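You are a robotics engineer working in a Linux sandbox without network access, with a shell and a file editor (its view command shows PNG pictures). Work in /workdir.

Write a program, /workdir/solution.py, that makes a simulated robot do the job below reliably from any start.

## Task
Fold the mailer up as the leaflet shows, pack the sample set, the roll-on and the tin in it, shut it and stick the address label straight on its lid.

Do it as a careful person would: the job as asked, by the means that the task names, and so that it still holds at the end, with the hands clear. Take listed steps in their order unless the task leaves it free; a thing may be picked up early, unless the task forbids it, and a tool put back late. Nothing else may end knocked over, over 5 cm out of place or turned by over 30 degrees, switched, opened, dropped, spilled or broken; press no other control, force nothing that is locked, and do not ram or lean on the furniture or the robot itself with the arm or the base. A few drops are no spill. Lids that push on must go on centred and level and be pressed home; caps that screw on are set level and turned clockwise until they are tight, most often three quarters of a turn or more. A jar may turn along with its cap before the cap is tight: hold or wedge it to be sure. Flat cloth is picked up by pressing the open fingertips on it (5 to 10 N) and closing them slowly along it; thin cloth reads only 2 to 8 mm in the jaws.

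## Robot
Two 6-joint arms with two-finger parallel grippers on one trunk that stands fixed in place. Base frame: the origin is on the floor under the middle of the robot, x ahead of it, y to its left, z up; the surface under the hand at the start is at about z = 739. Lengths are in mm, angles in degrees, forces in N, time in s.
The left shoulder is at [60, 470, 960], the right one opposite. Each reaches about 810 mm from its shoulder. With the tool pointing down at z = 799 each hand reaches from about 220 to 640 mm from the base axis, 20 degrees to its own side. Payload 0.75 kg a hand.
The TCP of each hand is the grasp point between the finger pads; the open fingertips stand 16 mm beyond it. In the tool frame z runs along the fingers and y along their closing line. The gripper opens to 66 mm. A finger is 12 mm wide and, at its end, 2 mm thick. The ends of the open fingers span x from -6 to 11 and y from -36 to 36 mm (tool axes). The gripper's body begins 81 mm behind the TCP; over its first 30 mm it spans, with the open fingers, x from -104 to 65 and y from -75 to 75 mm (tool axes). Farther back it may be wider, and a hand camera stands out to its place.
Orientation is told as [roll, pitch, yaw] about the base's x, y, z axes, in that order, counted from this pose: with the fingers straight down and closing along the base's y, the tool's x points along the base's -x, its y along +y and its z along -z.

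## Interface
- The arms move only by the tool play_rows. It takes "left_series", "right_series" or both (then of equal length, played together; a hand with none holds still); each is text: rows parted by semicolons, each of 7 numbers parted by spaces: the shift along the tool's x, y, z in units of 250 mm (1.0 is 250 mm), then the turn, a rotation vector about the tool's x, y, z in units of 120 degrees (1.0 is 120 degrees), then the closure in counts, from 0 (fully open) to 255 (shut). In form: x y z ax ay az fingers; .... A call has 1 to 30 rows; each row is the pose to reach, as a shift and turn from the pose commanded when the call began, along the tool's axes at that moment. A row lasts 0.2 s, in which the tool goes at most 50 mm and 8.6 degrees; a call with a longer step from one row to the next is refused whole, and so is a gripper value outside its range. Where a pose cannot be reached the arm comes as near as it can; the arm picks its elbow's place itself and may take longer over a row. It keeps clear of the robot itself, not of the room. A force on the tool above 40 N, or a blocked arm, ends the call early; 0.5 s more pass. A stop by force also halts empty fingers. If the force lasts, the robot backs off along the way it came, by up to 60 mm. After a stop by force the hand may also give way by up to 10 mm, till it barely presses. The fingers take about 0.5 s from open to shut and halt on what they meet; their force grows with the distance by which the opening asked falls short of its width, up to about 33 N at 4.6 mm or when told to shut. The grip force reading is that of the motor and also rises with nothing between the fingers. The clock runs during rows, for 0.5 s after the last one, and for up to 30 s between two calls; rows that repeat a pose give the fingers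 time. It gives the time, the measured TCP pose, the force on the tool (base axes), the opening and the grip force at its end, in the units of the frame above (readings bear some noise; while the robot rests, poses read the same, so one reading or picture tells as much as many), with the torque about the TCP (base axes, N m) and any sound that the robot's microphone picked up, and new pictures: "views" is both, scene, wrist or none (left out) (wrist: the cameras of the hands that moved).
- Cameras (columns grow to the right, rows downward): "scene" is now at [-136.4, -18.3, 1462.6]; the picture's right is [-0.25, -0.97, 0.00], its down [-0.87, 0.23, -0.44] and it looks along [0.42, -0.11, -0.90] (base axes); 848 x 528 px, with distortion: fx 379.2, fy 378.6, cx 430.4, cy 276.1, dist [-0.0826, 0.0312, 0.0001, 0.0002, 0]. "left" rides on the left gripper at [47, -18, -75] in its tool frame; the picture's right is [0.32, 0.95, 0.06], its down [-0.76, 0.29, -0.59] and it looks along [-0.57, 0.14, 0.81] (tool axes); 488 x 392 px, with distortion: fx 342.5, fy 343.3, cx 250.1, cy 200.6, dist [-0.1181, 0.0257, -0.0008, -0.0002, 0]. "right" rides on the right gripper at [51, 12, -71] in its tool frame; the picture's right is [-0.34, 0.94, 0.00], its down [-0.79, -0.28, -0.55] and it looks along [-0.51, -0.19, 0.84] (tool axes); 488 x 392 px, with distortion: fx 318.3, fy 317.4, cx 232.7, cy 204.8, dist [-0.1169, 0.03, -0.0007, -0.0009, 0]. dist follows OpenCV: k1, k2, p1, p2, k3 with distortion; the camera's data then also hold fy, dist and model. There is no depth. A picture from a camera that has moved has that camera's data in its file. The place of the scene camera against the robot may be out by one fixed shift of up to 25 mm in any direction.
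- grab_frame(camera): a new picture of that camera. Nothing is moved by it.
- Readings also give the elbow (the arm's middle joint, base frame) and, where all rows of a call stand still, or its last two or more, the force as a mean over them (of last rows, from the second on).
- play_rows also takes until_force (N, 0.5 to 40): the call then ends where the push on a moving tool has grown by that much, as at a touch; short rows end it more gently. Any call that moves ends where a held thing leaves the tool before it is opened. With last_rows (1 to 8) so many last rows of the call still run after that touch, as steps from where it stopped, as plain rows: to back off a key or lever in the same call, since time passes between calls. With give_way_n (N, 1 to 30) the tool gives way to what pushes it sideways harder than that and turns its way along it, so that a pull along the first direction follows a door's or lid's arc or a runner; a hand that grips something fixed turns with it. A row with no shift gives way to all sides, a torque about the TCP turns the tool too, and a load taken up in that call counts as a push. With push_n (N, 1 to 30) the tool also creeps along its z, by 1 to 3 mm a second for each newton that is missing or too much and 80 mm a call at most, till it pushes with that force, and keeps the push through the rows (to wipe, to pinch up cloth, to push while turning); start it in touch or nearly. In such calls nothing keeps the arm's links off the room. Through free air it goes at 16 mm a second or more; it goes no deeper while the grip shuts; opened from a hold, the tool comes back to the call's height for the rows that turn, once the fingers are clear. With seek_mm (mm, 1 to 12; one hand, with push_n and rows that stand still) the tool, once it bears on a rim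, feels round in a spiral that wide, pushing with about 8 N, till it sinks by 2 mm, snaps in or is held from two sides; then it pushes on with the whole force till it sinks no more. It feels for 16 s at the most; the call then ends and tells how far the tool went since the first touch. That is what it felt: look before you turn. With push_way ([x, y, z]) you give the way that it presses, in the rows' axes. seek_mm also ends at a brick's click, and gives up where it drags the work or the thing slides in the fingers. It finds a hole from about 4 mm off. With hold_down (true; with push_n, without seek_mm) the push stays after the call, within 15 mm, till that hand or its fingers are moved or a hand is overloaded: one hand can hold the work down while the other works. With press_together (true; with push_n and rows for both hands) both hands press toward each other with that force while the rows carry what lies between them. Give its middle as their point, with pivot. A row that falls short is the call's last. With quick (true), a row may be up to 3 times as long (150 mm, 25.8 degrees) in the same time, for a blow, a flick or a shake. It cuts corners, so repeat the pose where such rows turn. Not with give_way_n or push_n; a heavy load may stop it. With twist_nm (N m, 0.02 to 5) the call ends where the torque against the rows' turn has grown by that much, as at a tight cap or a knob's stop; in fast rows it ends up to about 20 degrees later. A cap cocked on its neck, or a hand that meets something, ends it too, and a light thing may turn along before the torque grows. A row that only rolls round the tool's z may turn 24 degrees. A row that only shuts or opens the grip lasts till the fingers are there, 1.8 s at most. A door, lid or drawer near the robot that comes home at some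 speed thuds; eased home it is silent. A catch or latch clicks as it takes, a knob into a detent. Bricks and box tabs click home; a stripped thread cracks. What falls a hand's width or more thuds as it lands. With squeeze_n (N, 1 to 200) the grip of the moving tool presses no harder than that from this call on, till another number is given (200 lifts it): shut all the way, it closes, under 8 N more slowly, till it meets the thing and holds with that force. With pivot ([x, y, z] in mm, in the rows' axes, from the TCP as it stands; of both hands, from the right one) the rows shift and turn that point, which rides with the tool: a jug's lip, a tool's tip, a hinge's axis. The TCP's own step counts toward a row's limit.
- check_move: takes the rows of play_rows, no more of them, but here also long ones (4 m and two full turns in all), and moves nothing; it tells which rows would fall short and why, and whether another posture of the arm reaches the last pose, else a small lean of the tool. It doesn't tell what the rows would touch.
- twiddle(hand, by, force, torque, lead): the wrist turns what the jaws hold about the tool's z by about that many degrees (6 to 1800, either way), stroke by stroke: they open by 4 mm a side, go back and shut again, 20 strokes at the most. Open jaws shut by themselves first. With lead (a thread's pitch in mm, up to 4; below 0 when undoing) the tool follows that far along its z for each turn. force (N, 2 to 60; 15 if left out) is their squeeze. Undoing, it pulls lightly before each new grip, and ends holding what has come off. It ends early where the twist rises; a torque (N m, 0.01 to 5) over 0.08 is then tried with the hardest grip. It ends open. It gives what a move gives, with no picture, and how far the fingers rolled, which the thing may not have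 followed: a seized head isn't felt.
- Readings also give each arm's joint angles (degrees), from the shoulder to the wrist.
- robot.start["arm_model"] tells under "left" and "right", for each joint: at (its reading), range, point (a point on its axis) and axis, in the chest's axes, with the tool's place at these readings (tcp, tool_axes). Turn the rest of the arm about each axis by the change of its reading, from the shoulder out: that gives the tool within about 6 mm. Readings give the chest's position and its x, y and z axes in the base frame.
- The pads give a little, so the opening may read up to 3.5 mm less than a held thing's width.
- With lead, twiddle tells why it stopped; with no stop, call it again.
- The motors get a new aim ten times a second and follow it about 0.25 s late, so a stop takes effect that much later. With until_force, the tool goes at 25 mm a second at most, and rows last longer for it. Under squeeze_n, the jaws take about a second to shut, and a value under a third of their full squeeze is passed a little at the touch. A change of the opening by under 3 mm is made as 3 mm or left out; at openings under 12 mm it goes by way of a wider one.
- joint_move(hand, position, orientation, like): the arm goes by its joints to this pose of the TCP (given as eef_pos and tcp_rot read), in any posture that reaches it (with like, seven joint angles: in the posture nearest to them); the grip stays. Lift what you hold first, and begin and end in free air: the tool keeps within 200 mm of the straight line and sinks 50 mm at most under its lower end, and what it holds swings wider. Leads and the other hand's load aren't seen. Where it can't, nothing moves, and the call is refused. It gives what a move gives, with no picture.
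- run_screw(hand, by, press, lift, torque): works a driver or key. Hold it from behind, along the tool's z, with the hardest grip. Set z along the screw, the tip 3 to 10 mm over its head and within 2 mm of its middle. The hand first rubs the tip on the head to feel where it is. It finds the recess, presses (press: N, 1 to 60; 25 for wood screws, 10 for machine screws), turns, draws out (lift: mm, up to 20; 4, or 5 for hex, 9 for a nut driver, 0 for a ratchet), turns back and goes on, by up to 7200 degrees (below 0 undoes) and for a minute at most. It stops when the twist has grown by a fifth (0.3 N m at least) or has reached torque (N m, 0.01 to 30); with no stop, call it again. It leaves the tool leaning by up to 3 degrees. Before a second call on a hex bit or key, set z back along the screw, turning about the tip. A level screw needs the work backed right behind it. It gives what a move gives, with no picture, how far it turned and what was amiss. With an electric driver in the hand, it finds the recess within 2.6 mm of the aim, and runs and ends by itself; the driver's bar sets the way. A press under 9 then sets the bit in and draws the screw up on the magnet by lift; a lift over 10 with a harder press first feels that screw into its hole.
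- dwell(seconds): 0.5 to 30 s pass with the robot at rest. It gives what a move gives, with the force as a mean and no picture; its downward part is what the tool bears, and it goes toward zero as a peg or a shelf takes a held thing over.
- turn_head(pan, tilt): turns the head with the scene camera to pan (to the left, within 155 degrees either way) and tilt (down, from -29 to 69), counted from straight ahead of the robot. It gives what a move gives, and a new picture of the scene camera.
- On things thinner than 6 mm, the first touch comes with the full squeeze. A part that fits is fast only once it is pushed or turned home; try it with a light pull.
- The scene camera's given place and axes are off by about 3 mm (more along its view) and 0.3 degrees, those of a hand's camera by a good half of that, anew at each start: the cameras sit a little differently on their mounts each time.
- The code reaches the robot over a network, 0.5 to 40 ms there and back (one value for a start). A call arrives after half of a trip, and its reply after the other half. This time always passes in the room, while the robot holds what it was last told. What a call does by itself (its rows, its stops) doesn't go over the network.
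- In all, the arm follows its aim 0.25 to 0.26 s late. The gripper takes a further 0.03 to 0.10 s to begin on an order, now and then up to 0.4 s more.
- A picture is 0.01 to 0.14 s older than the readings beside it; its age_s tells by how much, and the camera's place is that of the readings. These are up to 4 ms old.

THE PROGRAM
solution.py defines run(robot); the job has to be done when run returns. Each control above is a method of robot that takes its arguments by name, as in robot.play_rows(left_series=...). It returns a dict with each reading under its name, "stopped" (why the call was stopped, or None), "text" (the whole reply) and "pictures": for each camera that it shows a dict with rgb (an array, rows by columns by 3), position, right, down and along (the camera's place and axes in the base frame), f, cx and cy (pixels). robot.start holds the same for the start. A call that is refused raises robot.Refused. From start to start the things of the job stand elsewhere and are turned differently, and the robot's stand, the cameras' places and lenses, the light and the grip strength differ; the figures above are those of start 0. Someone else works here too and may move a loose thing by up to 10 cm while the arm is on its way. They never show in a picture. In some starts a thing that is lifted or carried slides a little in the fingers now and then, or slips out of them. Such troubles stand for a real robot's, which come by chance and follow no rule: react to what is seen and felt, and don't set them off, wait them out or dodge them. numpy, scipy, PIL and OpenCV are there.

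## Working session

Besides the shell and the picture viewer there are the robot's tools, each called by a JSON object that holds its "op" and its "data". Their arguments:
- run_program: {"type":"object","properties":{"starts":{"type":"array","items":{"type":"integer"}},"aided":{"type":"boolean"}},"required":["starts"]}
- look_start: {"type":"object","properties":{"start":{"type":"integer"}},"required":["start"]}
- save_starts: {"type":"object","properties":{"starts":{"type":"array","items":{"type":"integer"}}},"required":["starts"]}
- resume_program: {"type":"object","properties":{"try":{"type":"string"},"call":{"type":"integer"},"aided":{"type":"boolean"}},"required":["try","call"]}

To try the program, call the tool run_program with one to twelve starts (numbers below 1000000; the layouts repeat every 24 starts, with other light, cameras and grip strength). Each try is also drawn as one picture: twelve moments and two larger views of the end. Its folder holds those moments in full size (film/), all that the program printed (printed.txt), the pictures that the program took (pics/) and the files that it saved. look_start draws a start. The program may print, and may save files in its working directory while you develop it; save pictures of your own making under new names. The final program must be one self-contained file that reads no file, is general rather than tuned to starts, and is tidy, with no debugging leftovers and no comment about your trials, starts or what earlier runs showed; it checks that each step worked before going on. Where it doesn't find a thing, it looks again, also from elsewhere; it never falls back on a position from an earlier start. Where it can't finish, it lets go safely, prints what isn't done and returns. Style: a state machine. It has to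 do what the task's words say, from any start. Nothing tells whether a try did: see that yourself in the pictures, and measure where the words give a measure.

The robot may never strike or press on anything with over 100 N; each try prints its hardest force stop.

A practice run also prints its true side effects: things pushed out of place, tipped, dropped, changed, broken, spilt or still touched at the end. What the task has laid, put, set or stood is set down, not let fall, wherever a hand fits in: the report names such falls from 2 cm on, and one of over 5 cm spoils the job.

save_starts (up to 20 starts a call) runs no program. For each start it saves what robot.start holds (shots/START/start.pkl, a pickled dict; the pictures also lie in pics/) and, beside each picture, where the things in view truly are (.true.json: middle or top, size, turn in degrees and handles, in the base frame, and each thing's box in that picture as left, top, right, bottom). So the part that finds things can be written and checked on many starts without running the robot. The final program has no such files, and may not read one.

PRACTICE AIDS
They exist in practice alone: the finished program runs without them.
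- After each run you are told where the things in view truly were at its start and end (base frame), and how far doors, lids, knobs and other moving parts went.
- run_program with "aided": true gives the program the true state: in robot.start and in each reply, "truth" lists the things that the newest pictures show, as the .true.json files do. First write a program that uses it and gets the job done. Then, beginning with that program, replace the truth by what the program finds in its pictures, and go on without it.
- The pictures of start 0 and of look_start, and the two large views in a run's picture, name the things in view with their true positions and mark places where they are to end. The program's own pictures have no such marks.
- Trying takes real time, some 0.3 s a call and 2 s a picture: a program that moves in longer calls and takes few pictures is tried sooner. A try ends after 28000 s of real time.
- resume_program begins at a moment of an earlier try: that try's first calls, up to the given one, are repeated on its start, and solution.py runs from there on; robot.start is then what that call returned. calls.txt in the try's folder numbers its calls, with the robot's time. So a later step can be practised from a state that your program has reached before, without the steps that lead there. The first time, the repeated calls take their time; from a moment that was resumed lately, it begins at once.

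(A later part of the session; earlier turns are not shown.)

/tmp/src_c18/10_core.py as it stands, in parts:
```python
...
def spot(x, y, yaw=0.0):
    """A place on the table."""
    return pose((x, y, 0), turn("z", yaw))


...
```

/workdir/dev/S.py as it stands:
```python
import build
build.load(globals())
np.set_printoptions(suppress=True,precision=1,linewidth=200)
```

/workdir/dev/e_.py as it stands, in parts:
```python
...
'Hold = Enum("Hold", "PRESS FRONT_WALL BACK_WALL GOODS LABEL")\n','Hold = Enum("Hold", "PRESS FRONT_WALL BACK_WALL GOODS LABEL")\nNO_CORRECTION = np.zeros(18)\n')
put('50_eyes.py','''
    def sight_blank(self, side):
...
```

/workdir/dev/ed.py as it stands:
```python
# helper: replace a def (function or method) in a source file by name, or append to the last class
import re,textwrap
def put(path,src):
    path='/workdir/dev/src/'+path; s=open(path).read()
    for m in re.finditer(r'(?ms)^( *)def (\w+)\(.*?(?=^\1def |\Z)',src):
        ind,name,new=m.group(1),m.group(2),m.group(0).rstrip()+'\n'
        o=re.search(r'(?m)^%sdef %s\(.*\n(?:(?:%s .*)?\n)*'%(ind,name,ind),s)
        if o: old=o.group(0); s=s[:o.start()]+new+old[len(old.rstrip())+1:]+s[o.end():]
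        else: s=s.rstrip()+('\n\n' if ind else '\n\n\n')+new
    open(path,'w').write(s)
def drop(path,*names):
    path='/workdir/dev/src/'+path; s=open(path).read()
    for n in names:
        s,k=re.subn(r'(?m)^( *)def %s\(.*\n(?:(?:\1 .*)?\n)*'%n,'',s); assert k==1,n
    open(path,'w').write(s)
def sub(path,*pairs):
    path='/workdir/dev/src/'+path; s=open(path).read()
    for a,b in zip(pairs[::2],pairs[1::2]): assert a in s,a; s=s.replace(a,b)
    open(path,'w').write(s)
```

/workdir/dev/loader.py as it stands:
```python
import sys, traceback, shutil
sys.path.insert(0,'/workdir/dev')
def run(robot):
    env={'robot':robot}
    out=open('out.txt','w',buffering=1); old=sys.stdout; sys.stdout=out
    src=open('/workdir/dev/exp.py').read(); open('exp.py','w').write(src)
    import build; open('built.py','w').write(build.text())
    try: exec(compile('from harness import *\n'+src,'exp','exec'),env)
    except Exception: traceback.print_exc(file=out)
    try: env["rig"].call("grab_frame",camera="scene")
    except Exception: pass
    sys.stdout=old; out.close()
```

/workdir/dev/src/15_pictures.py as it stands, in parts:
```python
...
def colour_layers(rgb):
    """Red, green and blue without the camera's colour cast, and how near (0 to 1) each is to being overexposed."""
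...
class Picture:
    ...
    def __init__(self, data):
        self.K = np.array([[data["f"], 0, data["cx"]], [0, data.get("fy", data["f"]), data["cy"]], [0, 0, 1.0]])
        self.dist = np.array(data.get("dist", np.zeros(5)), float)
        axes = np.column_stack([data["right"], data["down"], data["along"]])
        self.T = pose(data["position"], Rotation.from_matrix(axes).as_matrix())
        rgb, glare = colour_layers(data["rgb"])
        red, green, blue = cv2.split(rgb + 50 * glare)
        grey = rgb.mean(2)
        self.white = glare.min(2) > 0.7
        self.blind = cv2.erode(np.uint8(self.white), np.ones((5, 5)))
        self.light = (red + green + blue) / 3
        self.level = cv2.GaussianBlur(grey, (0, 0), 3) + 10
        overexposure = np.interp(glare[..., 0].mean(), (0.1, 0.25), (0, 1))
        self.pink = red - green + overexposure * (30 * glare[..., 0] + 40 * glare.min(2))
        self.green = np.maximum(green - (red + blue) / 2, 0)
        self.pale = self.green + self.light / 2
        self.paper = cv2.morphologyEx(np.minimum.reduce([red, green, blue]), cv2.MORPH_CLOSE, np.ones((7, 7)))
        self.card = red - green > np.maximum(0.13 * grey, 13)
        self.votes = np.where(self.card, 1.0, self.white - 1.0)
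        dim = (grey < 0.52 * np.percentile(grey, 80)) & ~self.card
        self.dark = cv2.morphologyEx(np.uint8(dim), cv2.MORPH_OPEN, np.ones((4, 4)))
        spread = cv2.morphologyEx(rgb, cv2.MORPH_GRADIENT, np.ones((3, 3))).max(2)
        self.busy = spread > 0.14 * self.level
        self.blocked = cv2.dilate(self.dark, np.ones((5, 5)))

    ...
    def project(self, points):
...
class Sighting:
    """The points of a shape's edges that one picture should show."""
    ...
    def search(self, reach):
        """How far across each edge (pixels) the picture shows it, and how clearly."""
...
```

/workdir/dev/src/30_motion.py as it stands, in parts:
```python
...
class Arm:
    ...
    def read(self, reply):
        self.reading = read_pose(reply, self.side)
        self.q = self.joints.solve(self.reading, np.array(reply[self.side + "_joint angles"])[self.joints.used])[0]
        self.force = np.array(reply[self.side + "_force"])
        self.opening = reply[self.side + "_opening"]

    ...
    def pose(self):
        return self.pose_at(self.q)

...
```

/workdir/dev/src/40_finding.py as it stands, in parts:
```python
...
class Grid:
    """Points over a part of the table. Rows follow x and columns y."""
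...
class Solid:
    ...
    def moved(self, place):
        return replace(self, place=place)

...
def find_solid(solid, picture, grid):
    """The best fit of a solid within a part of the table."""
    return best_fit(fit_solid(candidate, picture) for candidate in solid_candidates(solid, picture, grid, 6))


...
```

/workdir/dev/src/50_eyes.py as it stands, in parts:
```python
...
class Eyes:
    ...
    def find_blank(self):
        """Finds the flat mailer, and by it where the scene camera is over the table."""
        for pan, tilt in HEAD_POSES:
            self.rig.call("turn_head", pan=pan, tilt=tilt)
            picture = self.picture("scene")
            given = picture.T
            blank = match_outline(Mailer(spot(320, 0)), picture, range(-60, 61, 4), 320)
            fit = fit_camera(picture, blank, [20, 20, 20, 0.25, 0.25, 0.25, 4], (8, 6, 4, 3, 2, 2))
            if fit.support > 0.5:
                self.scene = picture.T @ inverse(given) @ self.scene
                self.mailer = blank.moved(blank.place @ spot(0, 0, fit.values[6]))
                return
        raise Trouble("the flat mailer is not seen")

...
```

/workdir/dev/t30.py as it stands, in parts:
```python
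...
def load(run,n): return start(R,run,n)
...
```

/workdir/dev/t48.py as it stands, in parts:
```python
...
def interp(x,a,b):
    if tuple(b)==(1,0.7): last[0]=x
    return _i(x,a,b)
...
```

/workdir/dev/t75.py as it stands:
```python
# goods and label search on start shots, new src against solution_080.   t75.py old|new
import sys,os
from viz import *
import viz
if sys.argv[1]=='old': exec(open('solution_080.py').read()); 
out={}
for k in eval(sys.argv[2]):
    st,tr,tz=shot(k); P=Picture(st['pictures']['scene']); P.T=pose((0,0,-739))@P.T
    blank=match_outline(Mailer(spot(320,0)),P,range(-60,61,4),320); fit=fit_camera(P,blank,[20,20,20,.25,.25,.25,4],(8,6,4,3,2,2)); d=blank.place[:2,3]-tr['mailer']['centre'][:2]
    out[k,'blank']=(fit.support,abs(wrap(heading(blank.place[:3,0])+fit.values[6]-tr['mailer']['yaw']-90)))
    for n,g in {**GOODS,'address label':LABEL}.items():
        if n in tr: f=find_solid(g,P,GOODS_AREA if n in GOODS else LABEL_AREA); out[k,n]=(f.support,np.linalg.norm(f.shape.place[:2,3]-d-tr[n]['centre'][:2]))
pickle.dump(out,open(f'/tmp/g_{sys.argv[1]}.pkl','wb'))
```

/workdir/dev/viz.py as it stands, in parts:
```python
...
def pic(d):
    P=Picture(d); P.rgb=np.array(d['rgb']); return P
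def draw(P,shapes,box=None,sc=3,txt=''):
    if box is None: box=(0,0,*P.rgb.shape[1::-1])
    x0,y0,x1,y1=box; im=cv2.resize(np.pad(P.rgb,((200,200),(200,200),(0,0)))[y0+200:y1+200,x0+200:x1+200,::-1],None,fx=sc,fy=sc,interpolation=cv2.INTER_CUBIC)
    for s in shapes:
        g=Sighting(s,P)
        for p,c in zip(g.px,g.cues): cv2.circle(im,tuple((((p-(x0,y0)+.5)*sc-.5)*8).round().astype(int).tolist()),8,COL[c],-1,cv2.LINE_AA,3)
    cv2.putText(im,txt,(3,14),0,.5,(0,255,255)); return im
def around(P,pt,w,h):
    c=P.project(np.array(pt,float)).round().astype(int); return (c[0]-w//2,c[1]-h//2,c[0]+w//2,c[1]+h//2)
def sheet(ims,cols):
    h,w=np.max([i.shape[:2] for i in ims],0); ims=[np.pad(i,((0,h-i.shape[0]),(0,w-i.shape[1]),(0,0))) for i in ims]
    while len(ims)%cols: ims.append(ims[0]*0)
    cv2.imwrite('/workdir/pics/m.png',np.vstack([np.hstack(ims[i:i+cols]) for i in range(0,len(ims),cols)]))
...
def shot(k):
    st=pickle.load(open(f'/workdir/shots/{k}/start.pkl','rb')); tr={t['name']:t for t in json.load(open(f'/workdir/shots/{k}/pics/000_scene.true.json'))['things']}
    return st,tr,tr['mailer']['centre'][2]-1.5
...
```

```bash
cd /workdir/dev; cat > t76.py <<'EOF'
from viz import *
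ims=[]
for k in (264,273,276,252,255,258):
    st,tr,tz=shot(k); P=pic(st['pictures']['scene']); P.T=pose((0,0,-tz))@P.T; t=tr['roll-on']; g=GOODS['roll-on'].moved(spot(*t['centre'][:2],t['yaw']))
    f=find_solid(g,P,Grid(vec(*t['centre'][:2])-40,vec(*t['centre'][:2])+40,2)); s=Sighting(f.shape,P); fo,c=s.search(2)
    px=P.project(f.shape.place[:3,3]+(0,0,16)).round().astype(int); rgb,gl=colour_layers(P.rgb)
    print(k,'%.2f'%f.support,[(Cue(q).name,round(float(c[s.cues==q].mean()),2)) for q in set(s.cues)],P.rgb[px[1],px[0]],rgb[px[1],px[0]],gl[px[1],px[0]],'card',P.card.mean().round(2),'green',(P.green>.12*P.level).mean().round(2),'busy',P.busy.mean().round(2))
    b=around(P,f.shape.place[:3,3],70,60); ims.append(draw(P,[f.shape],b,5)); P.rgb=np.uint8(np.dstack([P.card*255,P.green*5,P.busy*255]).clip(0,255)); ims.append(draw(P,[],b,5))
sheet(ims,4)
EOF
python3 t76.py
```

```text
264 0.55 [('GREEN', 1.0), ('PALE', 0.46), ('BRIGHT', 0.85)] [218 222 220] [248.1 242.9 229.2] [0.5 0.3 0. ] card 0.08 green 0.0 busy 0.18
273 0.62 [('GREEN', 0.84), ('PALE', 0.65), ('BRIGHT', 1.0)] [241 248 250] [234.1 246.2 246.2] [0.5 1.  1. ] card 0.06 green 0.0 busy 0.17
276 0.63 [('GREEN', 1.0), ('PALE', 0.69), ('BRIGHT', 0.99)] [223 204 194] [215.4 218.2 211.1] [0.1 0.2 0. ] card 0.08 green 0.0 busy 0.1
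252 0.66 [('GREEN', 1.0), ('PALE', 0.92), ('BRIGHT', 0.99)] [222 234 225] [246.4 248.5 242.5] [0.4 0.5 0.3] card 0.09 green 0.0 busy 0.21
255 0.73 [('GREEN', 0.99), ('PALE', 0.92), ('BRIGHT', 1.0)] [235 241 225] [244.7 245.5 237. ] [0.3 0.4 0. ] card 0.08 green 0.0 busy 0.15
258 0.60 [('GREEN', 0.97), ('PALE', 0.71), ('BRIGHT', 1.0)] [243 243 229] [248.9 250.9 258.5] [0.6 0.7 1. ] card 0.08 green 0.0 busy 0.19
```

View /workdir/pics/m.png

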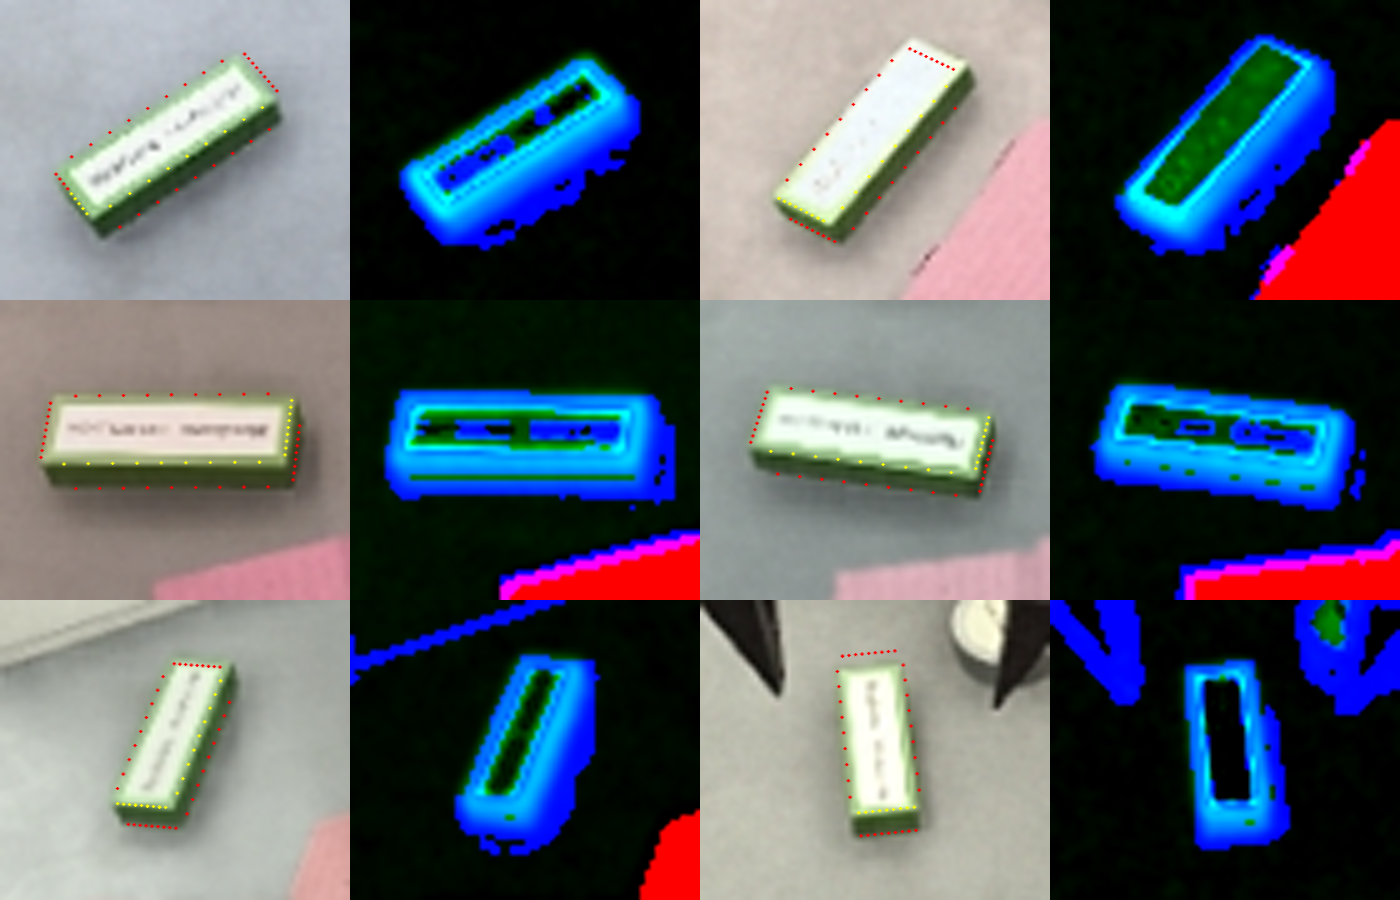

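```bash
cd /workdir/dev; python3 - <<'EOF'
s=open('src/15_pictures.py').read()
a,b=s.index('        rgb, glare = colour_layers'),s.index('        self.votes =')
s=s[:a]+'''        rgb, glare = colour_layers(data["rgb"])
        overexposure = np.interp(glare[..., 0].mean(), (0.1, 0.25), (0, 1))
        red, green, blue = cv2.split(np.float32(rgb + 50 * overexposure * glare))
        grey, redness = rgb.mean(2), (rgb + 50 * glare) @ np.float32((1, -1, 0))
        self.white = glare.min(2) > 0.7
        self.blind = cv2.erode(np.uint8(self.white), np.ones((5, 5)))
        self.light = (red + green + blue) / 3
        self.level = cv2.GaussianBlur(grey, (0, 0), 3) + 10
        self.pink = redness + overexposure * (30 * glare[..., 0] + 40 * glare.min(2))
        self.green = np.maximum(green - (red + blue) / 2, 0)
        self.pale = self.green + grey / 2
        self.paper = cv2.morphologyEx(np.minimum.reduce([red, green, blue]), cv2.MORPH_CLOSE, np.ones((7, 7)))
        self.card = redness > np.maximum(0.13 * grey, 13)
'''+s[b:]
open('src/15_pictures.py','w').write(s)
EOF
cat > cmp.py <<'EOF'
import pickle,numpy as np
a,b=(pickle.load(open(f'/tmp/g_{w}.pkl','rb')) for w in ('old','new'))
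for k in a:
    if abs(a[k][0]-b[k][0])>.04 or (a[k][1]<8)!=(b[k][1]<8): print(k,'%.2f %.0f -> %.2f %.0f'%(*a[k],*b[k]))
print(len(a),np.mean([v[0] for v in a.values()]),np.mean([v[0] for v in b.values()]))
EOF
timeout 560 python3 t75.py new "[291,244,226,240,287,*range(250,280)]"; python3 cmp.py
```

```text
(291, 'tin') 0.61 1 -> 0.70 2
(244, 'blank') 0.44 0 -> 0.52 0
(244, 'address label') 0.74 4 -> 0.69 4
(226, 'blank') 0.47 0 -> 0.59 0
(251, 'blank') 0.76 0 -> 0.72 0
(251, 'address label') 0.81 2 -> 0.77 2
175 0.7837693539627663 0.7830098344545273
```

```bash
cd /workdir/dev; sed -i 's/            if fit.support > 0.5:\n                self.scene/X/' src/50_eyes.py; python3 - <<'EOF'
from ed import *
sub('50_eyes.py',"""            if fit.support > 0.5:
                self.scene""","""            if fit.support > 0.42:
                self.scene""")
EOF
python3 t70.py "[None]" "87_"; cp loader.py ../solution.py; cat exp.py
```

```text
FAILS 87_307l None
None n 98 right 87 right+accepted 87 wrong+accepted 2 max wrong support 0.48 | 87_101r:6/10,2.8 87_307l:1/6,0.0
import S; S.TRIES=4; TEyes.cheat=False
rig,J=start(robot); J.run(); print('\nEND',J.state)
```

{"op": "run_program", "data": {"starts": [101,102,235,287,307,291,244,226], "aided": true}}

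```text
start 101: the program ran to its end; ended at 1119 s after 672 calls; force stops 0; side effects: none; picture: runs/088_start101/film.png
truly, at the start (base frame, mm): mailer middle [307.0, 11.0, 747.0], turned -60.0 degrees; sample set middle [546.0, 281.0, 753.0], turned 144.0 degrees; mailer inside top [311.0, 13.0, 748.0], turned -60.0 degrees; roll-on middle [366.0, 305.0, 753.0], turned 157.0 degrees; tin middle [291.0, 273.0, 754.0], turned -107.0 degrees; address label middle [414.0, -347.0, 820.0], turned -95.0 degrees; mailer left lid wing middle [413.0, 203.0, 747.0], turned to 0.0 degrees (shut 90.0, open 0.0); mailer left back ear middle [328.0, 162.0, 747.0], turned to 0.0 degrees (shut 90.0, open 0.0); mailer right front ear middle [287.0, -141.0, 747.0], turned to -0.0 degrees (shut 90.0, open 0.0); mailer front wall middle [226.0, -36.0, 747.0], turned to 0.0 degrees (shut 90.0, open 0.0); mailer lid middle [470.0, 104.0, 747.0], turned to -0.0 degrees (shut 90.0, open 0.0); mailer right outer wall middle [374.0, -105.0, 747.0], turned to -0.0 degrees (shut 90.0, open 0.0); mailer back wall middle [389.0, 58.0, 747.0], turned to -0.0 degrees (shut 90.0, open 0.0); mailer left outer wall middle [241.0, 127.0, 747.0], turned to -0.0 degrees (shut 90.0, open 0.0); mailer left wall top middle [221.0, 161.0, 747.0], turned to 0.0 degrees (shut 90.0, open 0.0); mailer left inner wall middle [202.0, 194.0, 747.0], turned to 0.0 degrees (shut 90.0, open 0.0)
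truly, at the end (base frame, mm): address label middle [380.0, -40.0, 817.0], turned -91.0 degrees; label feeder middle [457.0, -351.0, 783.0], turned -95.0 degrees; mailer left wall top middle [380.0, 74.0, 817.0], turned to 93.7 degrees (shut 90.0, open 0.0); mailer right wall top middle [374.0, -117.0, 817.0], turned to 92.9 degrees (shut 90.0, open 0.0); mailer left outer wall middle [380.0, 77.0, 782.0], turned to 89.6 degrees (shut 90.0, open 0.0); mailer right outer wall middle [374.0, -120.0, 782.0], turned to 89.6 degrees (shut 90.0, open 0.0); mailer left inner wall middle [379.0, 70.0, 782.0], turned to 85.7 degrees (shut 90.0, open 0.0); mailer right inner wall middle [374.0, -113.0, 782.0], turned to 86.5 degrees (shut 90.0, open 0.0); mailer lid middle [377.0, -22.0, 815.0], turned to 91.3 degrees (shut 90.0, open 0.0); mailer front wall middle [317.0, -20.0, 782.0], turned to 89.3 degrees (shut 90.0, open 0.0); mailer tuck flap middle [320.0, -20.0, 781.0], turned to 88.4 degrees (shut 90.0, open 0.0); mailer back wall middle [435.0, -23.0, 782.0], turned to 91.0 degrees (shut 90.0, open 0.0); face cloth middle [353.0, -653.0, 771.0], its own corners [[322.0, -596.0, 750.0], [388.0, -690.0, 752.0], [424.0, -752.0, 750.0], [389.0, -605.0, 781.0]], 23% lying open
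truly, parts that move: mailer left lid wing turns from 90 (shut) to 0 (open) degrees: 0 at the start, -0.1 to 155.8 on the way, 92.5 at the end; mailer left back ear turns from 90 (shut) to 0 (open) degrees: 0 at the start, 0 to 147.7 on the way, 89.5 at the end; mailer right front ear turns from 90 (shut) to 0 (open) degrees: -0 at the start, -23 to 145 on the way, 89.5 at the end; mailer front wall turns from 90 (shut) to 0 (open) degrees: 0 at the start, 0 to 146.4 on the way, 89.3 at the end; mailer lid turns from 90 (shut) to 0 (open) degrees: -0 at the start, -1.4 to 91.3 on the way, 91.3 at the end; mailer right outer wall turns from 90 (shut) to 0 (open) degrees: -0 at the start, -0.1 to 90.4 on the way, 89.6 at the end; mailer back wall turns from 90 (shut) to 0 (open) degrees: -0 at the start, -0 to 91.1 on the way, 91 at the end; mailer left outer wall turns from 90 (shut) to 0 (open) degrees: -0 at the start, -0.1 to 90.2 on the way, 89.6 at the end

start 102: the program ran to its end; ended at 1087 s after 646 calls; force stops 0; side effects: none; picture: runs/088_start102/film.png
truly, at the start (base frame, mm): mailer middle [319.0, -123.0, 739.0], turned -93.0 degrees; sample set middle [458.0, 139.0, 745.0], turned 5.0 degrees; mailer inside top [323.0, -123.0, 740.0], turned -93.0 degrees; roll-on middle [575.0, 141.0, 745.0], turned -42.0 degrees; tin middle [327.0, 273.0, 745.0], turned 152.0 degrees; address label middle [470.0, -358.0, 813.0], turned -128.0 degrees; mailer left inner wall middle [331.0, 88.0, 739.0], turned to 0.0 degrees (shut 90.0, open 0.0); mailer left wall top middle [329.0, 50.0, 739.0], turned to 0.0 degrees (shut 90.0, open 0.0); mailer back wall middle [413.0, -128.0, 739.0], turned to -0.0 degrees (shut 90.0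, open 0.0); mailer left outer wall middle [326.0, 11.0, 739.0], turned to -0.0 degrees (shut 90.0, open 0.0); mailer front wall middle [225.0, -117.0, 739.0], turned to 0.0 degrees (shut 90.0, open 0.0); mailer left back ear middle [419.0, -7.0, 739.0], turned to 0.0 degrees (shut 90.0, open 0.0); mailer right outer wall middle [311.0, -256.0, 739.0], turned to -0.0 degrees (shut 90.0, open 0.0); mailer left front ear middle [233.0, 4.0, 739.0], turned to -0.0 degrees (shut 90.0, open 0.0); mailer right back ear middle [405.0, -249.0, 739.0], turned to 0.0 degrees (shut 90.0, open 0.0); mailer right front ear middle [219.0, -239.0, 739.0], turned to -0.0 degrees (shut 90.0, open 0.0)
truly, at the end (base frame, mm): address label middle [377.0, -31.0, 809.0], turned -90.0 degrees; mailer right wall top middle [373.0, -110.0, 810.0], turned to 93.6 degrees (shut 90.0, open 0.0); mailer left wall top middle [375.0, 80.0, 810.0], turned to 93.2 degrees (shut 90.0, open 0.0); label feeder middle [504.0, -384.0, 775.0], turned -128.0 degrees; mailer right outer wall middle [373.0, -114.0, 775.0], turned to 89.6 degrees (shut 90.0, open 0.0); mailer left outer wall middle [375.0, 83.0, 775.0], turned to 89.6 degrees (shut 90.0, open 0.0); mailer right inner wall middle [373.0, -107.0, 774.0], turned to 85.9 degrees (shut 90.0, open 0.0); mailer left lid wing middle [377.0, 70.0, 781.0], turned to 93.2 degrees (shut 90.0, open 0.0); mailer left inner wall middle [375.0, 76.0, 774.0], turned to 86.3 degrees (shut 90.0, open 0.0); mailer lid middle [375.0, -15.0, 807.0], turned to 91.4 degrees (shut 90.0, open 0.0); mailer front wall middle [315.0, -15.0, 774.0], turned to 89.3 degrees (shut 90.0, open 0.0); mailer tuck flap middle [318.0, -15.0, 773.0], turned to 88.2 degrees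 (shut 90.0, open 0.0); mailer back wall middle [433.0, -16.0, 774.0], turned to 90.9 degrees (shut 90.0, open 0.0); face cloth middle [320.0, -663.0, 763.0], its own corners [[297.0, -603.0, 742.0], [349.0, -705.0, 745.0], [376.0, -771.0, 742.0], [361.0, -621.0, 774.0]], 23% lying open
truly, parts that move: mailer left inner wall turns from 90 (shut) to 0 (open) degrees: 0 at the start, 0 to 110.4 on the way, 86.3 at the end; mailer left wall top turns from 90 (shut) to 0 (open) degrees: 0 at the start, 0 to 97.9 on the way, 93.2 at the end; mailer back wall turns from 90 (shut) to 0 (open) degrees: -0 at the start, -0 to 91.7 on the way, 90.9 at the end; mailer left outer wall turns from 90 (shut) to 0 (open) degrees: -0 at the start, -0 to 90.3 on the way, 89.6 at the end; mailer front wall turns from 90 (shut) to 0 (open) degrees: 0 at the start, 0 to 146.8 on the way, 89.3 at the end; mailer left back ear turns from 90 (shut) to 0 (open) degrees: 0 at the start, 0 to 148.9 on the way, 89.5 at the end; mailer right outer wall turns from 90 (shut) to 0 (open) degrees: -0 at the start, -0.1 to 90.4 on the way, 89.6 at the end; mailer left front ear turns from 90 (shut) to 0 (open) degrees: -0 at the start, -24.4 to 141.8 on the way, 89.5 at the end

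start 235: the program ran to its end; ended at 1137 s after 669 calls; force stops 0; side effects: none; picture: runs/088_start235/film.png
truly, at the start (base frame, mm): mailer middle [346.0, -114.0, 732.0], turned -117.0 degrees; sample set middle [604.0, 60.0, 738.0], turned -135.0 degrees; mailer inside top [350.0, -116.0, 733.0], turned -117.0 degrees; roll-on middle [496.0, 172.0, 738.0], turned -173.0 degrees; tin middle [321.0, 146.0, 739.0], turned -8.0 degrees; address label middle [455.0, -422.0, 806.0], turned -88.0 degrees; mailer right back ear middle [375.0, -264.0, 732.0], turned to 0.0 degrees (shut 90.0, open 0.0); mailer left front ear middle [318.0, 37.0, 732.0], turned to -0.0 degrees (shut 90.0, open 0.0); mailer right outer wall middle [286.0, -233.0, 732.0], turned to -0.0 degrees (shut 90.0, open 0.0); mailer back wall middle [431.0, -156.0, 732.0], turned to -0.0 degrees (shut 90.0, open 0.0); mailer right wall top middle [269.0, -268.0, 732.0], turned to 0.0 degrees (shut 90.0, open 0.0); mailer right lid wing middle [463.0, -299.0, 732.0], turned to 0.0 degrees (shut 90.0, open 0.0); mailer left wall top middle [424.0, 41.0, 732.0], turned to 0.0 degrees (shut 90.0, open 0.0); mailer left outer wall middle [407.0, 6.0, 732.0], turned to -0.0 degrees (shut 90.0, open 0.0); mailer left inner wall middle [441.0, 75.0, 732.0], turned to 0.0 degrees (shut 90.0, open 0.0); mailer right inner wall middle [251.0, -302.0, 732.0], turned to 0.0 degrees (shut 90.0, open 0.0)
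truly, at the end (base frame, mm): address label middle [367.0, -34.0, 803.0], turned -90.0 degrees; mailer left wall top middle [364.0, 78.0, 803.0], turned to 93.5 degrees (shut 90.0, open 0.0); mailer right wall top middle [365.0, -112.0, 803.0], turned to 92.9 degrees (shut 90.0, open 0.0); mailer left outer wall middle [364.0, 81.0, 768.0], turned to 89.6 degrees (shut 90.0, open 0.0); mailer right outer wall middle [365.0, -116.0, 768.0], turned to 89.6 degrees (shut 90.0, open 0.0); mailer left lid wing middle [365.0, 69.0, 774.0], turned to 92.2 degrees (shut 90.0, open 0.0); mailer left inner wall middle [364.0, 74.0, 768.0], turned to 85.9 degrees (shut 90.0, open 0.0); mailer right inner wall middle [365.0, -108.0, 768.0], turned to 86.5 degrees (shut 90.0, open 0.0); label feeder middle [498.0, -420.0, 768.0], turned -88.0 degrees; mailer lid middle [365.0, -17.0, 801.0], turned to 91.3 degrees (shut 90.0, open 0.0); mailer front wall middle [305.0, -17.0, 767.0], turned to 89.3 degrees (shut 90.0, open 0.0); mailer tuck flap middle [308.0, -17.0, 766.0], turned to 88.4 degrees (shut 90.0, open 0.0); mailer back wall middle [423.0, -17.0, 768.0], turned to 91.0 degrees (shut 90.0, open 0.0); mailer leaflet middle [752.0, -161.0, 863.0], turned -95.0 degrees
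truly, parts that move: mailer right back ear turns from 90 (shut) to 0 (open) degrees: 0 at the start, 0 to 147.4 on the way, 89.5 at the end; mailer left front ear turns from 90 (shut) to 0 (open) degrees: -0 at the start, -21.4 to 142.6 on the way, 89.5 at the end; mailer right outer wall turns from 90 (shut) to 0 (open) degrees: -0 at the start, -0.1 to 90.4 on the way, 89.6 at the end; mailer back wall turns from 90 (shut) to 0 (open) degrees: -0 at the start, -0 to 91.1 on the way, 91 at the end; mailer right wall top turns from 90 (shut) to 0 (open) degrees: 0 at the start, 0 to 94.1 on the way, 92.9 at the end; mailer right lid wing turns from 90 (shut) to 0 (open) degrees: 0 at the start, 0 to 154.1 on the way, 91.7 at the end; mailer left wall top turns from 90 (shut) to 0 (open) degrees: 0 at the start, 0 to 94.7 on the way, 93.5 at the end; mailer left outer wall turns from 90 (shut) to 0 (open) degrees: -0 at the start, -0.1 to 90.3 on the way, 89.6 at the end

start 287: the program ran to its end; ended at 1121 s after 674 calls; force stops 0; side effects: none; picture: runs/088_start287/film.png
truly, at the start (base frame, mm): mailer middle [289.0, -9.0, 748.0], turned -84.0 degrees; sample set middle [504.0, 277.0, 754.0], turned 110.0 degrees; mailer inside top [293.0, -8.0, 749.0], turned -84.0 degrees; roll-on middle [500.0, 366.0, 754.0], turned 172.0 degrees; tin middle [353.0, 318.0, 754.0], turned 2.0 degrees; address label middle [404.0, -322.0, 821.0], turned -105.0 degrees; mailer right outer wall middle [302.0, -142.0, 748.0], turned to -0.0 degrees (shut 90.0, open 0.0); mailer front wall middle [195.0, -18.0, 748.0], turned to 0.0 degrees (shut 90.0, open 0.0); mailer right front ear middle [208.0, -139.0, 748.0], turned to -0.0 degrees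 (shut 90.0, open 0.0); mailer back wall middle [383.0, 1.0, 748.0], turned to -0.0 degrees (shut 90.0, open 0.0); mailer right wall top middle [306.0, -181.0, 748.0], turned to 0.0 degrees (shut 90.0, open 0.0); mailer right back ear middle [394.0, -120.0, 748.0], turned to 0.0 degrees (shut 90.0, open 0.0); mailer left inner wall middle [268.0, 202.0, 748.0], turned to 0.0 degrees (shut 90.0, open 0.0); mailer right inner wall middle [310.0, -219.0, 748.0], turned to 0.0 degrees (shut 90.0, open 0.0); mailer left lid wing middle [464.0, 123.0, 748.0], turned to 0.0 degrees (shut 90.0, open 0.0); mailer left back ear middle [369.0, 122.0, 748.0], turned to 0.0 degrees (shut 90.0, open 0.0)
truly, at the end (base frame, mm): address label middle [378.0, -26.0, 818.0], turned -90.0 degrees; label feeder middle [445.0, -334.0, 784.0], turned -105.0 degrees; mailer left wall top middle [376.0, 87.0, 819.0], turned to 92.9 degrees (shut 90.0, open 0.0); mailer right wall top middle [372.0, -103.0, 819.0], turned to 93.5 degrees (shut 90.0, open 0.0); mailer left outer wall middle [376.0, 91.0, 783.0], turned to 89.6 degrees (shut 90.0, open 0.0); mailer right outer wall middle [372.0, -106.0, 783.0], turned to 89.6 degrees (shut 90.0, open 0.0); mailer left lid wing middle [377.0, 78.0, 790.0], turned to 92.3 degrees (shut 90.0, open 0.0); mailer left inner wall middle [376.0, 84.0, 783.0], turned to 86.5 degrees (shut 90.0, open 0.0); mailer right inner wall middle [372.0, -99.0, 783.0], turned to 85.9 degrees (shut 90.0, open 0.0); mailer lid middle [374.0, -8.0, 816.0], turned to 91.3 degrees (shut 90.0, open 0.0); mailer front wall middle [315.0, -7.0, 783.0], turned to 89.3 degrees (shut 90.0, open 0.0); mailer tuck flap middle [318.0, -7.0, 782.0], turned to 88.4 degrees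 (shut 90.0, open 0.0); mailer back wall middle [432.0, -9.0, 783.0], turned to 91.0 degrees (shut 90.0, open 0.0); face cloth middle [378.0, -584.0, 772.0], its own corners [[350.0, -526.0, 751.0], [410.0, -623.0, 754.0], [443.0, -687.0, 751.0], [416.0, -539.0, 782.0]], 23% lying open
truly, parts that move: mailer right outer wall turns from 90 (shut) to 0 (open) degrees: -0 at the start, -0.1 to 90.3 on the way, 89.6 at the end; mailer front wall turns from 90 (shut) to 0 (open) degrees: 0 at the start, 0 to 146.9 on the way, 89.3 at the end; mailer right front ear turns from 90 (shut) to 0 (open) degrees: -0 at the start, -24.5 to 143 on the way, 89.5 at the end; mailer back wall turns from 90 (shut) to 0 (open) degrees: -0 at the start, -0 to 91.3 on the way, 91 at the end; mailer right wall top turns from 90 (shut) to 0 (open) degrees: 0 at the start, 0 to 94.8 on the way, 93.5 at the end; mailer right back ear turns from 90 (shut) to 0 (open) degrees: 0 at the start, 0 to 150.4 on the way, 89.5 at the end; mailer left inner wall turns from 90 (shut) to 0 (open) degrees: 0 at the start, 0 to 109.9 on the way, 86.5 at the end; mailer right inner wall turns from 90 (shut) to 0 (open) degrees: 0 at the start, 0 to 110.4 on the way, 85.9 at the end

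start 307: the program ran to its end; ended at 329 s after 205 calls; force stops 0; side effects: none; picture: runs/088_start307/film.png
truly, at the start (base frame, mm): mailer middle [346.0, -114.0, 732.0], turned -117.0 degrees; sample set middle [604.0, 59.0, 738.0], turned -135.0 degrees; mailer inside top [350.0, -116.0, 733.0], turned -117.0 degrees; roll-on middle [496.0, 172.0, 738.0], turned -173.0 degrees; tin middle [321.0, 146.0, 739.0], turned -8.0 degrees; address label middle [455.0, -422.0, 806.0], turned -88.0 degrees; mailer left inner wall middle [441.0, 75.0, 732.0], turned to 0.0 degrees (shut 90.0, open 0.0); mailer left wall top middle [424.0, 41.0, 732.0], turned to 0.0 degrees (shut 90.0, open 0.0); mailer left outer wall middle [407.0, 6.0, 732.0], turned to -0.0 degrees (shut 90.0, open 0.0); mailer left front ear middle [318.0, 37.0, 732.0], turned to -0.0 degrees (shut 90.0, open 0.0); mailer left back ear middle [484.0, -47.0, 732.0], turned to 0.0 degrees (shut 90.0, open 0.0); mailer right back ear middle [375.0, -264.0, 732.0], turned to 0.0 degrees (shut 90.0, open 0.0); mailer right outer wall middle [286.0, -233.0, 732.0], turned to -0.0 degrees (shut 90.0, open 0.0); mailer back wall middle [431.0, -156.0, 732.0], turned to -0.0 degrees (shut 90.0, open 0.0); mailer right wall top middle [268.0, -268.0, 732.0], turned to 0.0 degrees (shut 90.0, open 0.0); mailer right inner wall middle [251.0, -302.0, 732.0], turned to 0.0 degrees (shut 90.0, open 0.0)
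truly, at the end (base frame, mm): mailer middle [346.0, -114.0, 732.0], turned -117.0 degrees; sample set middle [604.0, 59.0, 738.0], turned -135.0 degrees; mailer inside top [350.0, -116.0, 733.0], turned -117.0 degrees; roll-on middle [496.0, 172.0, 738.0], turned -173.0 degrees; tin middle [321.0, 146.0, 739.0], turned -8.0 degrees; address label middle [455.0, -422.0, 806.0], turned -88.0 degrees; mailer right back ear middle [375.0, -264.0, 732.0], turned to 0.0 degrees (shut 90.0, open 0.0); mailer right inner wall middle [251.0, -302.0, 732.0], turned to 0.0 degrees (shut 90.0, open 0.0); mailer right wall top middle [268.0, -268.0, 732.0], turned to 0.0 degrees (shut 90.0, open 0.0); label feeder middle [498.0, -420.0, 768.0], turned -88.0 degrees; mailer right lid wing middle [463.0, -299.0, 732.0], turned to 0.0 degrees (shut 90.0, open 0.0); mailer right outer wall middle [286.0, -233.0, 732.0], turned to -0.0 degrees (shut 90.0, open 0.0); mailer left inner wall middle [441.0, 75.0, 732.0], turned to 0.0 degrees (shut 90.0, open 0.0); mailer left front ear middle [318.0, 37.0, 732.0], turned to -0.0 degrees (shut 90.0, open 0.0); mailer left wall top middle [424.0, 41.0, 732.0], turned to 0.0 degrees (shut 90.0, open 0.0); mailer back wall middle [431.0, -156.0, 732.0], turned to -0.0 degrees (shut 90.0, open 0.0)
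truly, parts that move: mailer left inner wall turns from 90 (shut) to 0 (open) degrees: 0 at the start, 0 to 0 on the way, 0 at the end; mailer left wall top turns from 90 (shut) to 0 (open) degrees: 0 at the start, 0 to 0 on the way, 0 at the end; mailer left outer wall turns from 90 (shut) to 0 (open) degrees: -0 at the start, -0 to -0 on the way, -0 at the end; mailer left front ear turns from 90 (shut) to 0 (open) degrees: -0 at the start, -0 to -0 on the way, -0 at the end; mailer left back ear turns from 90 (shut) to 0 (open) degrees: 0 at the start, 0 to 0 on the way, 0 at the end; mailer right back ear turns from 90 (shut) to 0 (open) degrees: 0 at the start, 0 to 0 on the way, 0 at the end; mailer right outer wall turns from 90 (shut) to 0 (open) degrees: -0 at the start, -0 to -0 on the way, -0 at the end; mailer back wall turns from 90 (shut) to 0 (open) degrees: -0 at the start, -0 to -0 on the way, -0 at the end

start 291: the program ran to its end; ended at 1121 s after 666 calls; force stops 0; side effects: none; picture: runs/088_start291/film.png
truly, at the start (base frame, mm): mailer middle [299.0, -94.0, 739.0], turned -110.0 degrees; sample set middle [258.0, 148.0, 745.0], turned -150.0 degrees; mailer inside top [303.0, -95.0, 740.0], turned -110.0 degrees; roll-on middle [559.0, 128.0, 745.0], turned 41.0 degrees; tin middle [407.0, 166.0, 745.0], turned 37.0 degrees; address label middle [394.0, -421.0, 812.0], turned -113.0 degrees; mailer right back ear middle [345.0, -240.0, 739.0], turned to 0.0 degrees (shut 90.0, open 0.0); mailer right outer wall middle [253.0, -220.0, 739.0], turned to -0.0 degrees (shut 90.0, open 0.0); mailer right lid wing middle [437.0, -264.0, 739.0], turned to 0.0 degrees (shut 90.0, open 0.0); mailer back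 wall middle [388.0, -126.0, 739.0], turned to -0.0 degrees (shut 90.0, open 0.0); mailer right wall top middle [240.0, -257.0, 739.0], turned to 0.0 degrees (shut 90.0, open 0.0); mailer right inner wall middle [227.0, -293.0, 739.0], turned to 0.0 degrees (shut 90.0, open 0.0); mailer lid middle [475.0, -158.0, 739.0], turned to -0.0 degrees (shut 90.0, open 0.0); label feeder middle [433.0, -438.0, 775.0], turned -113.0 degrees; mailer left front ear middle [253.0, 52.0, 739.0], turned to -0.0 degrees (shut 90.0, open 0.0); mailer front wall middle [210.0, -62.0, 739.0], turned to 0.0 degrees (shut 90.0, open 0.0)
truly, at the end (base frame, mm): address label middle [381.0, -40.0, 809.0], turned -92.0 degrees; mailer left wall top middle [383.0, 72.0, 810.0], turned to 93.4 degrees (shut 90.0, open 0.0); mailer right wall top middle [374.0, -118.0, 810.0], turned to 93.1 degrees (shut 90.0, open 0.0); label feeder middle [433.0, -438.0, 775.0], turned -113.0 degrees; mailer left outer wall middle [383.0, 75.0, 774.0], turned to 89.6 degrees (shut 90.0, open 0.0); mailer right outer wall middle [373.0, -122.0, 774.0], turned to 89.6 degrees (shut 90.0, open 0.0); mailer left lid wing middle [384.0, 62.0, 781.0], turned to 92.5 degrees (shut 90.0, open 0.0); mailer left inner wall middle [382.0, 68.0, 774.0], turned to 86.0 degrees (shut 90.0, open 0.0); mailer right inner wall middle [374.0, -114.0, 774.0], turned to 86.3 degrees (shut 90.0, open 0.0); mailer lid middle [378.0, -23.0, 807.0], turned to 91.3 degrees (shut 90.0, open 0.0); mailer front wall middle [319.0, -20.0, 774.0], turned to 89.3 degrees (shut 90.0, open 0.0); mailer tuck flap middle [322.0, -21.0, 773.0], turned to 88.3 degrees (shut 90.0, open 0.0); mailer back wall middle [436.0, -26.0, 774.0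], turned to 91.0 degrees (shut 90.0, open 0.0); mailer leaflet middle [734.0, -119.0, 870.0], turned -93.0 degrees
truly, parts that move: mailer right back ear turns from 90 (shut) to 0 (open) degrees: 0 at the start, 0 to 146.6 on the way, 89.5 at the end; mailer right outer wall turns from 90 (shut) to 0 (open) degrees: -0 at the start, -0.1 to 90.3 on the way, 89.6 at the end; mailer right lid wing turns from 90 (shut) to 0 (open) degrees: 0 at the start, -0.4 to 152.1 on the way, 90.3 at the end; mailer back wall turns from 90 (shut) to 0 (open) degrees: -0 at the start, -0 to 91.1 on the way, 91 at the end; mailer right wall top turns from 90 (shut) to 0 (open) degrees: 0 at the start, 0 to 94.1 on the way, 93.1 at the end; mailer right inner wall turns from 90 (shut) to 0 (open) degrees: 0 at the start, 0 to 106.8 on the way, 86.3 at the end; mailer lid turns from 90 (shut) to 0 (open) degrees: -0 at the start, -1.7 to 91.3 on the way, 91.3 at the end; mailer left front ear turns from 90 (shut) to 0 (open) degrees: -0 at the start, -27.8 to 144 on the way, 89.5 at the end

start 244: the program ran to its end; ended at 1096 s after 663 calls; force stops 0; side effects: none; picture: runs/088_start244/film.png
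truly, at the start (base frame, mm): mailer middle [293.0, -57.0, 733.0], turned -77.0 degrees; sample set middle [572.0, 235.0, 739.0], turned 12.0 degrees; mailer inside top [297.0, -56.0, 734.0], turned -77.0 degrees; roll-on middle [450.0, 205.0, 739.0], turned -68.0 degrees; tin middle [287.0, 223.0, 739.0], turned -86.0 degrees; address label middle [467.0, -391.0, 807.0], turned -63.0 degrees; mailer left back ear middle [358.0, 82.0, 733.0], turned to 0.0 degrees (shut 90.0, open 0.0); mailer right outer wall middle [322.0, -187.0, 733.0], turned to -0.0 degrees (shut 90.0, open 0.0); mailer left wall top middle [256.0, 112.0, 733.0], turned to 0.0 degrees (shut 90.0, open 0.0); mailer left inner wall middle [247.0, 149.0, 733.0], turned to 0.0 degrees (shut 90.0, open 0.0); mailer left outer wall middle [264.0, 74.0, 733.0], turned to -0.0 degrees (shut 90.0, open 0.0); mailer right wall top middle [331.0, -225.0, 733.0], turned to 0.0 degrees (shut 90.0, open 0.0); mailer right back ear middle [410.0, -155.0, 733.0], turned to 0.0 degrees (shut 90.0, open 0.0); mailer right front ear middle [229.0, -195.0, 733.0], turned to -0.0 degrees (shut 90.0, open 0.0); mailer right inner wall middle [339.0, -263.0, 733.0], turned to 0.0 degrees (shut 90.0, open 0.0); mailer left lid wing middle [452.0, 95.0, 733.0], turned to 0.0 degrees (shut 90.0, open 0.0)
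truly, at the end (base frame, mm): address label middle [386.0, -42.0, 803.0], turned -92.0 degrees; mailer right wall top middle [382.0, -120.0, 804.0], turned to 92.9 degrees (shut 90.0, open 0.0); mailer left wall top middle [388.0, 70.0, 804.0], turned to 93.5 degrees (shut 90.0, open 0.0); label feeder middle [505.0, -371.0, 769.0], turned -63.0 degrees; mailer right outer wall middle [382.0, -123.0, 769.0], turned to 89.6 degrees (shut 90.0, open 0.0); mailer left outer wall middle [388.0, 74.0, 769.0], turned to 89.6 degrees (shut 90.0, open 0.0); mailer right inner wall middle [382.0, -116.0, 769.0], turned to 86.5 degrees (shut 90.0, open 0.0); mailer left inner wall middle [388.0, 66.0, 769.0], turned to 85.9 degrees (shut 90.0, open 0.0); mailer lid middle [386.0, -25.0, 802.0], turned to 91.4 degrees (shut 90.0, open 0.0); mailer front wall middle [326.0, -23.0, 768.0], turned to 89.4 degrees (shut 90.0, open 0.0); mailer tuck flap middle [329.0, -23.0, 767.0], turned to 88.2 degrees (shut 90.0, open 0.0); mailer back wall middle [443.0, -27.0, 769.0], turned to 90.9 degrees (shut 90.0, open 0.0); face cloth middle [340.0, -669.0, 758.0], its own corners [[315.0, -609.0, 736.0], [370.0, -710.0, 739.0], [399.0, -776.0, 736.0], [380.0, -626.0, 768.0]], 23% lying open
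truly, parts that move: mailer left back ear turns from 90 (shut) to 0 (open) degrees: 0 at the start, 0 to 145.7 on the way, 89.5 at the end; mailer right outer wall turns from 90 (shut) to 0 (open) degrees: -0 at the start, -0.1 to 90.3 on the way, 89.6 at the end; mailer left wall top turns from 90 (shut) to 0 (open) degrees: 0 at the start, 0 to 94.5 on the way, 93.5 at the end; mailer left inner wall turns from 90 (shut) to 0 (open) degrees: 0 at the start, 0 to 110.5 on the way, 85.9 at the end; mailer left outer wall turns from 90 (shut) to 0 (open) degrees: -0 at the start, -0 to 90.3 on the way, 89.6 at the end; mailer right wall top turns from 90 (shut) to 0 (open) degrees: 0 at the start, 0 to 94.8 on the way, 92.9 at the end; mailer right back ear turns from 90 (shut) to 0 (open) degrees: 0 at the start, 0 to 147.3 on the way, 89.5 at the end; mailer right front ear turns from 90 (shut) to 0 (open) degrees: -0 at the start, -25.6 to 145.6 on the way, 89.5 at the end

start 226: the program ran to its end; ended at 1091 s after 647 calls; force stops 0; side effects: none; picture: runs/088_start226/film.png
truly, at the start (base frame, mm): mailer middle [261.0, -97.0, 733.0], turned -75.0 degrees; sample set middle [447.0, 176.0, 740.0], turned -167.0 degrees; mailer inside top [265.0, -96.0, 735.0], turned -75.0 degrees; roll-on middle [577.0, 78.0, 739.0], turned 128.0 degrees; tin middle [378.0, 246.0, 739.0], turned -71.0 degrees; address label middle [574.0, -323.0, 807.0], turned -93.0 degrees; mailer back wall middle [353.0, -72.0, 733.0], turned to -0.0 degrees (shut 90.0, open 0.0); mailer right back ear middle [383.0, -190.0, 733.0], turned to 0.0 degrees (shut 90.0, open 0.0); mailer right outer wall middle [296.0, -226.0, 733.0], turned to -0.0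 degrees (shut 90.0, open 0.0); mailer right wall top middle [307.0, -264.0, 733.0], turned to 0.0 degrees (shut 90.0, open 0.0); mailer lid middle [442.0, -48.0, 733.0], turned to -0.0 degrees (shut 90.0, open 0.0); mailer right lid wing middle [472.0, -158.0, 733.0], turned to 0.0 degrees (shut 90.0, open 0.0); mailer left back ear middle [320.0, 44.0, 733.0], turned to 0.0 degrees (shut 90.0, open 0.0); mailer left inner wall middle [206.0, 107.0, 733.0], turned to 0.0 degrees (shut 90.0, open 0.0); mailer left lid wing middle [413.0, 61.0, 733.0], turned to 0.0 degrees (shut 90.0, open 0.0); mailer left wall top middle [216.0, 70.0, 733.0], turned to 0.0 degrees (shut 90.0, open 0.0)
truly, at the end (base frame, mm): address label middle [387.0, -31.0, 804.0], turned -91.0 degrees; mailer right wall top middle [383.0, -112.0, 804.0], turned to 93.6 degrees (shut 90.0, open 0.0); mailer left wall top middle [386.0, 78.0, 804.0], turned to 93.1 degrees (shut 90.0, open 0.0); mailer right outer wall middle [383.0, -115.0, 769.0], turned to 89.6 degrees (shut 90.0, open 0.0); mailer left outer wall middle [387.0, 82.0, 769.0], turned to 89.6 degrees (shut 90.0, open 0.0); mailer right inner wall middle [383.0, -108.0, 769.0], turned to 85.9 degrees (shut 90.0, open 0.0); mailer left lid wing middle [388.0, 69.0, 776.0], turned to 93.1 degrees (shut 90.0, open 0.0); mailer left inner wall middle [386.0, 75.0, 769.0], turned to 86.3 degrees (shut 90.0, open 0.0); mailer lid middle [385.0, -17.0, 802.0], turned to 91.3 degrees (shut 90.0, open 0.0); label feeder middle [617.0, -325.0, 769.0], turned -93.0 degrees; mailer front wall middle [326.0, -16.0, 769.0], turned to 89.3 degrees (shut 90.0, open 0.0); mailer tuck flap middle [329.0, -16.0, 768.0], turned to 88.3 degrees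 (shut 90.0, open 0.0); mailer back wall middle [443.0, -18.0, 769.0], turned to 91.0 degrees (shut 90.0, open 0.0); face cloth middle [370.0, -667.0, 758.0], its own corners [[340.0, -609.0, 737.0], [404.0, -704.0, 739.0], [439.0, -767.0, 737.0], [406.0, -619.0, 768.0]], 23% lying open
truly, parts that move: mailer back wall turns from 90 (shut) to 0 (open) degrees: -0 at the start, -0 to 91.1 on the way, 91 at the end; mailer right back ear turns from 90 (shut) to 0 (open) degrees: 0 at the start, 0 to 148.3 on the way, 89.5 at the end; mailer right outer wall turns from 90 (shut) to 0 (open) degrees: -0 at the start, -0.1 to 90.3 on the way, 89.6 at the end; mailer right wall top turns from 90 (shut) to 0 (open) degrees: 0 at the start, 0 to 98.3 on the way, 93.6 at the end; mailer lid turns from 90 (shut) to 0 (open) degrees: -0 at the start, -1.4 to 91.3 on the way, 91.3 at the end; mailer right lid wing turns from 90 (shut) to 0 (open) degrees: 0 at the start, 0 to 157.7 on the way, 93.7 at the end; mailer left back ear turns from 90 (shut) to 0 (open) degrees: 0 at the start, 0 to 145.9 on the way, 89.5 at the end; mailer left inner wall turns from 90 (shut) to 0 (open) degrees: 0 at the start, 0 to 110.7 on the way, 86.3 at the end
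```

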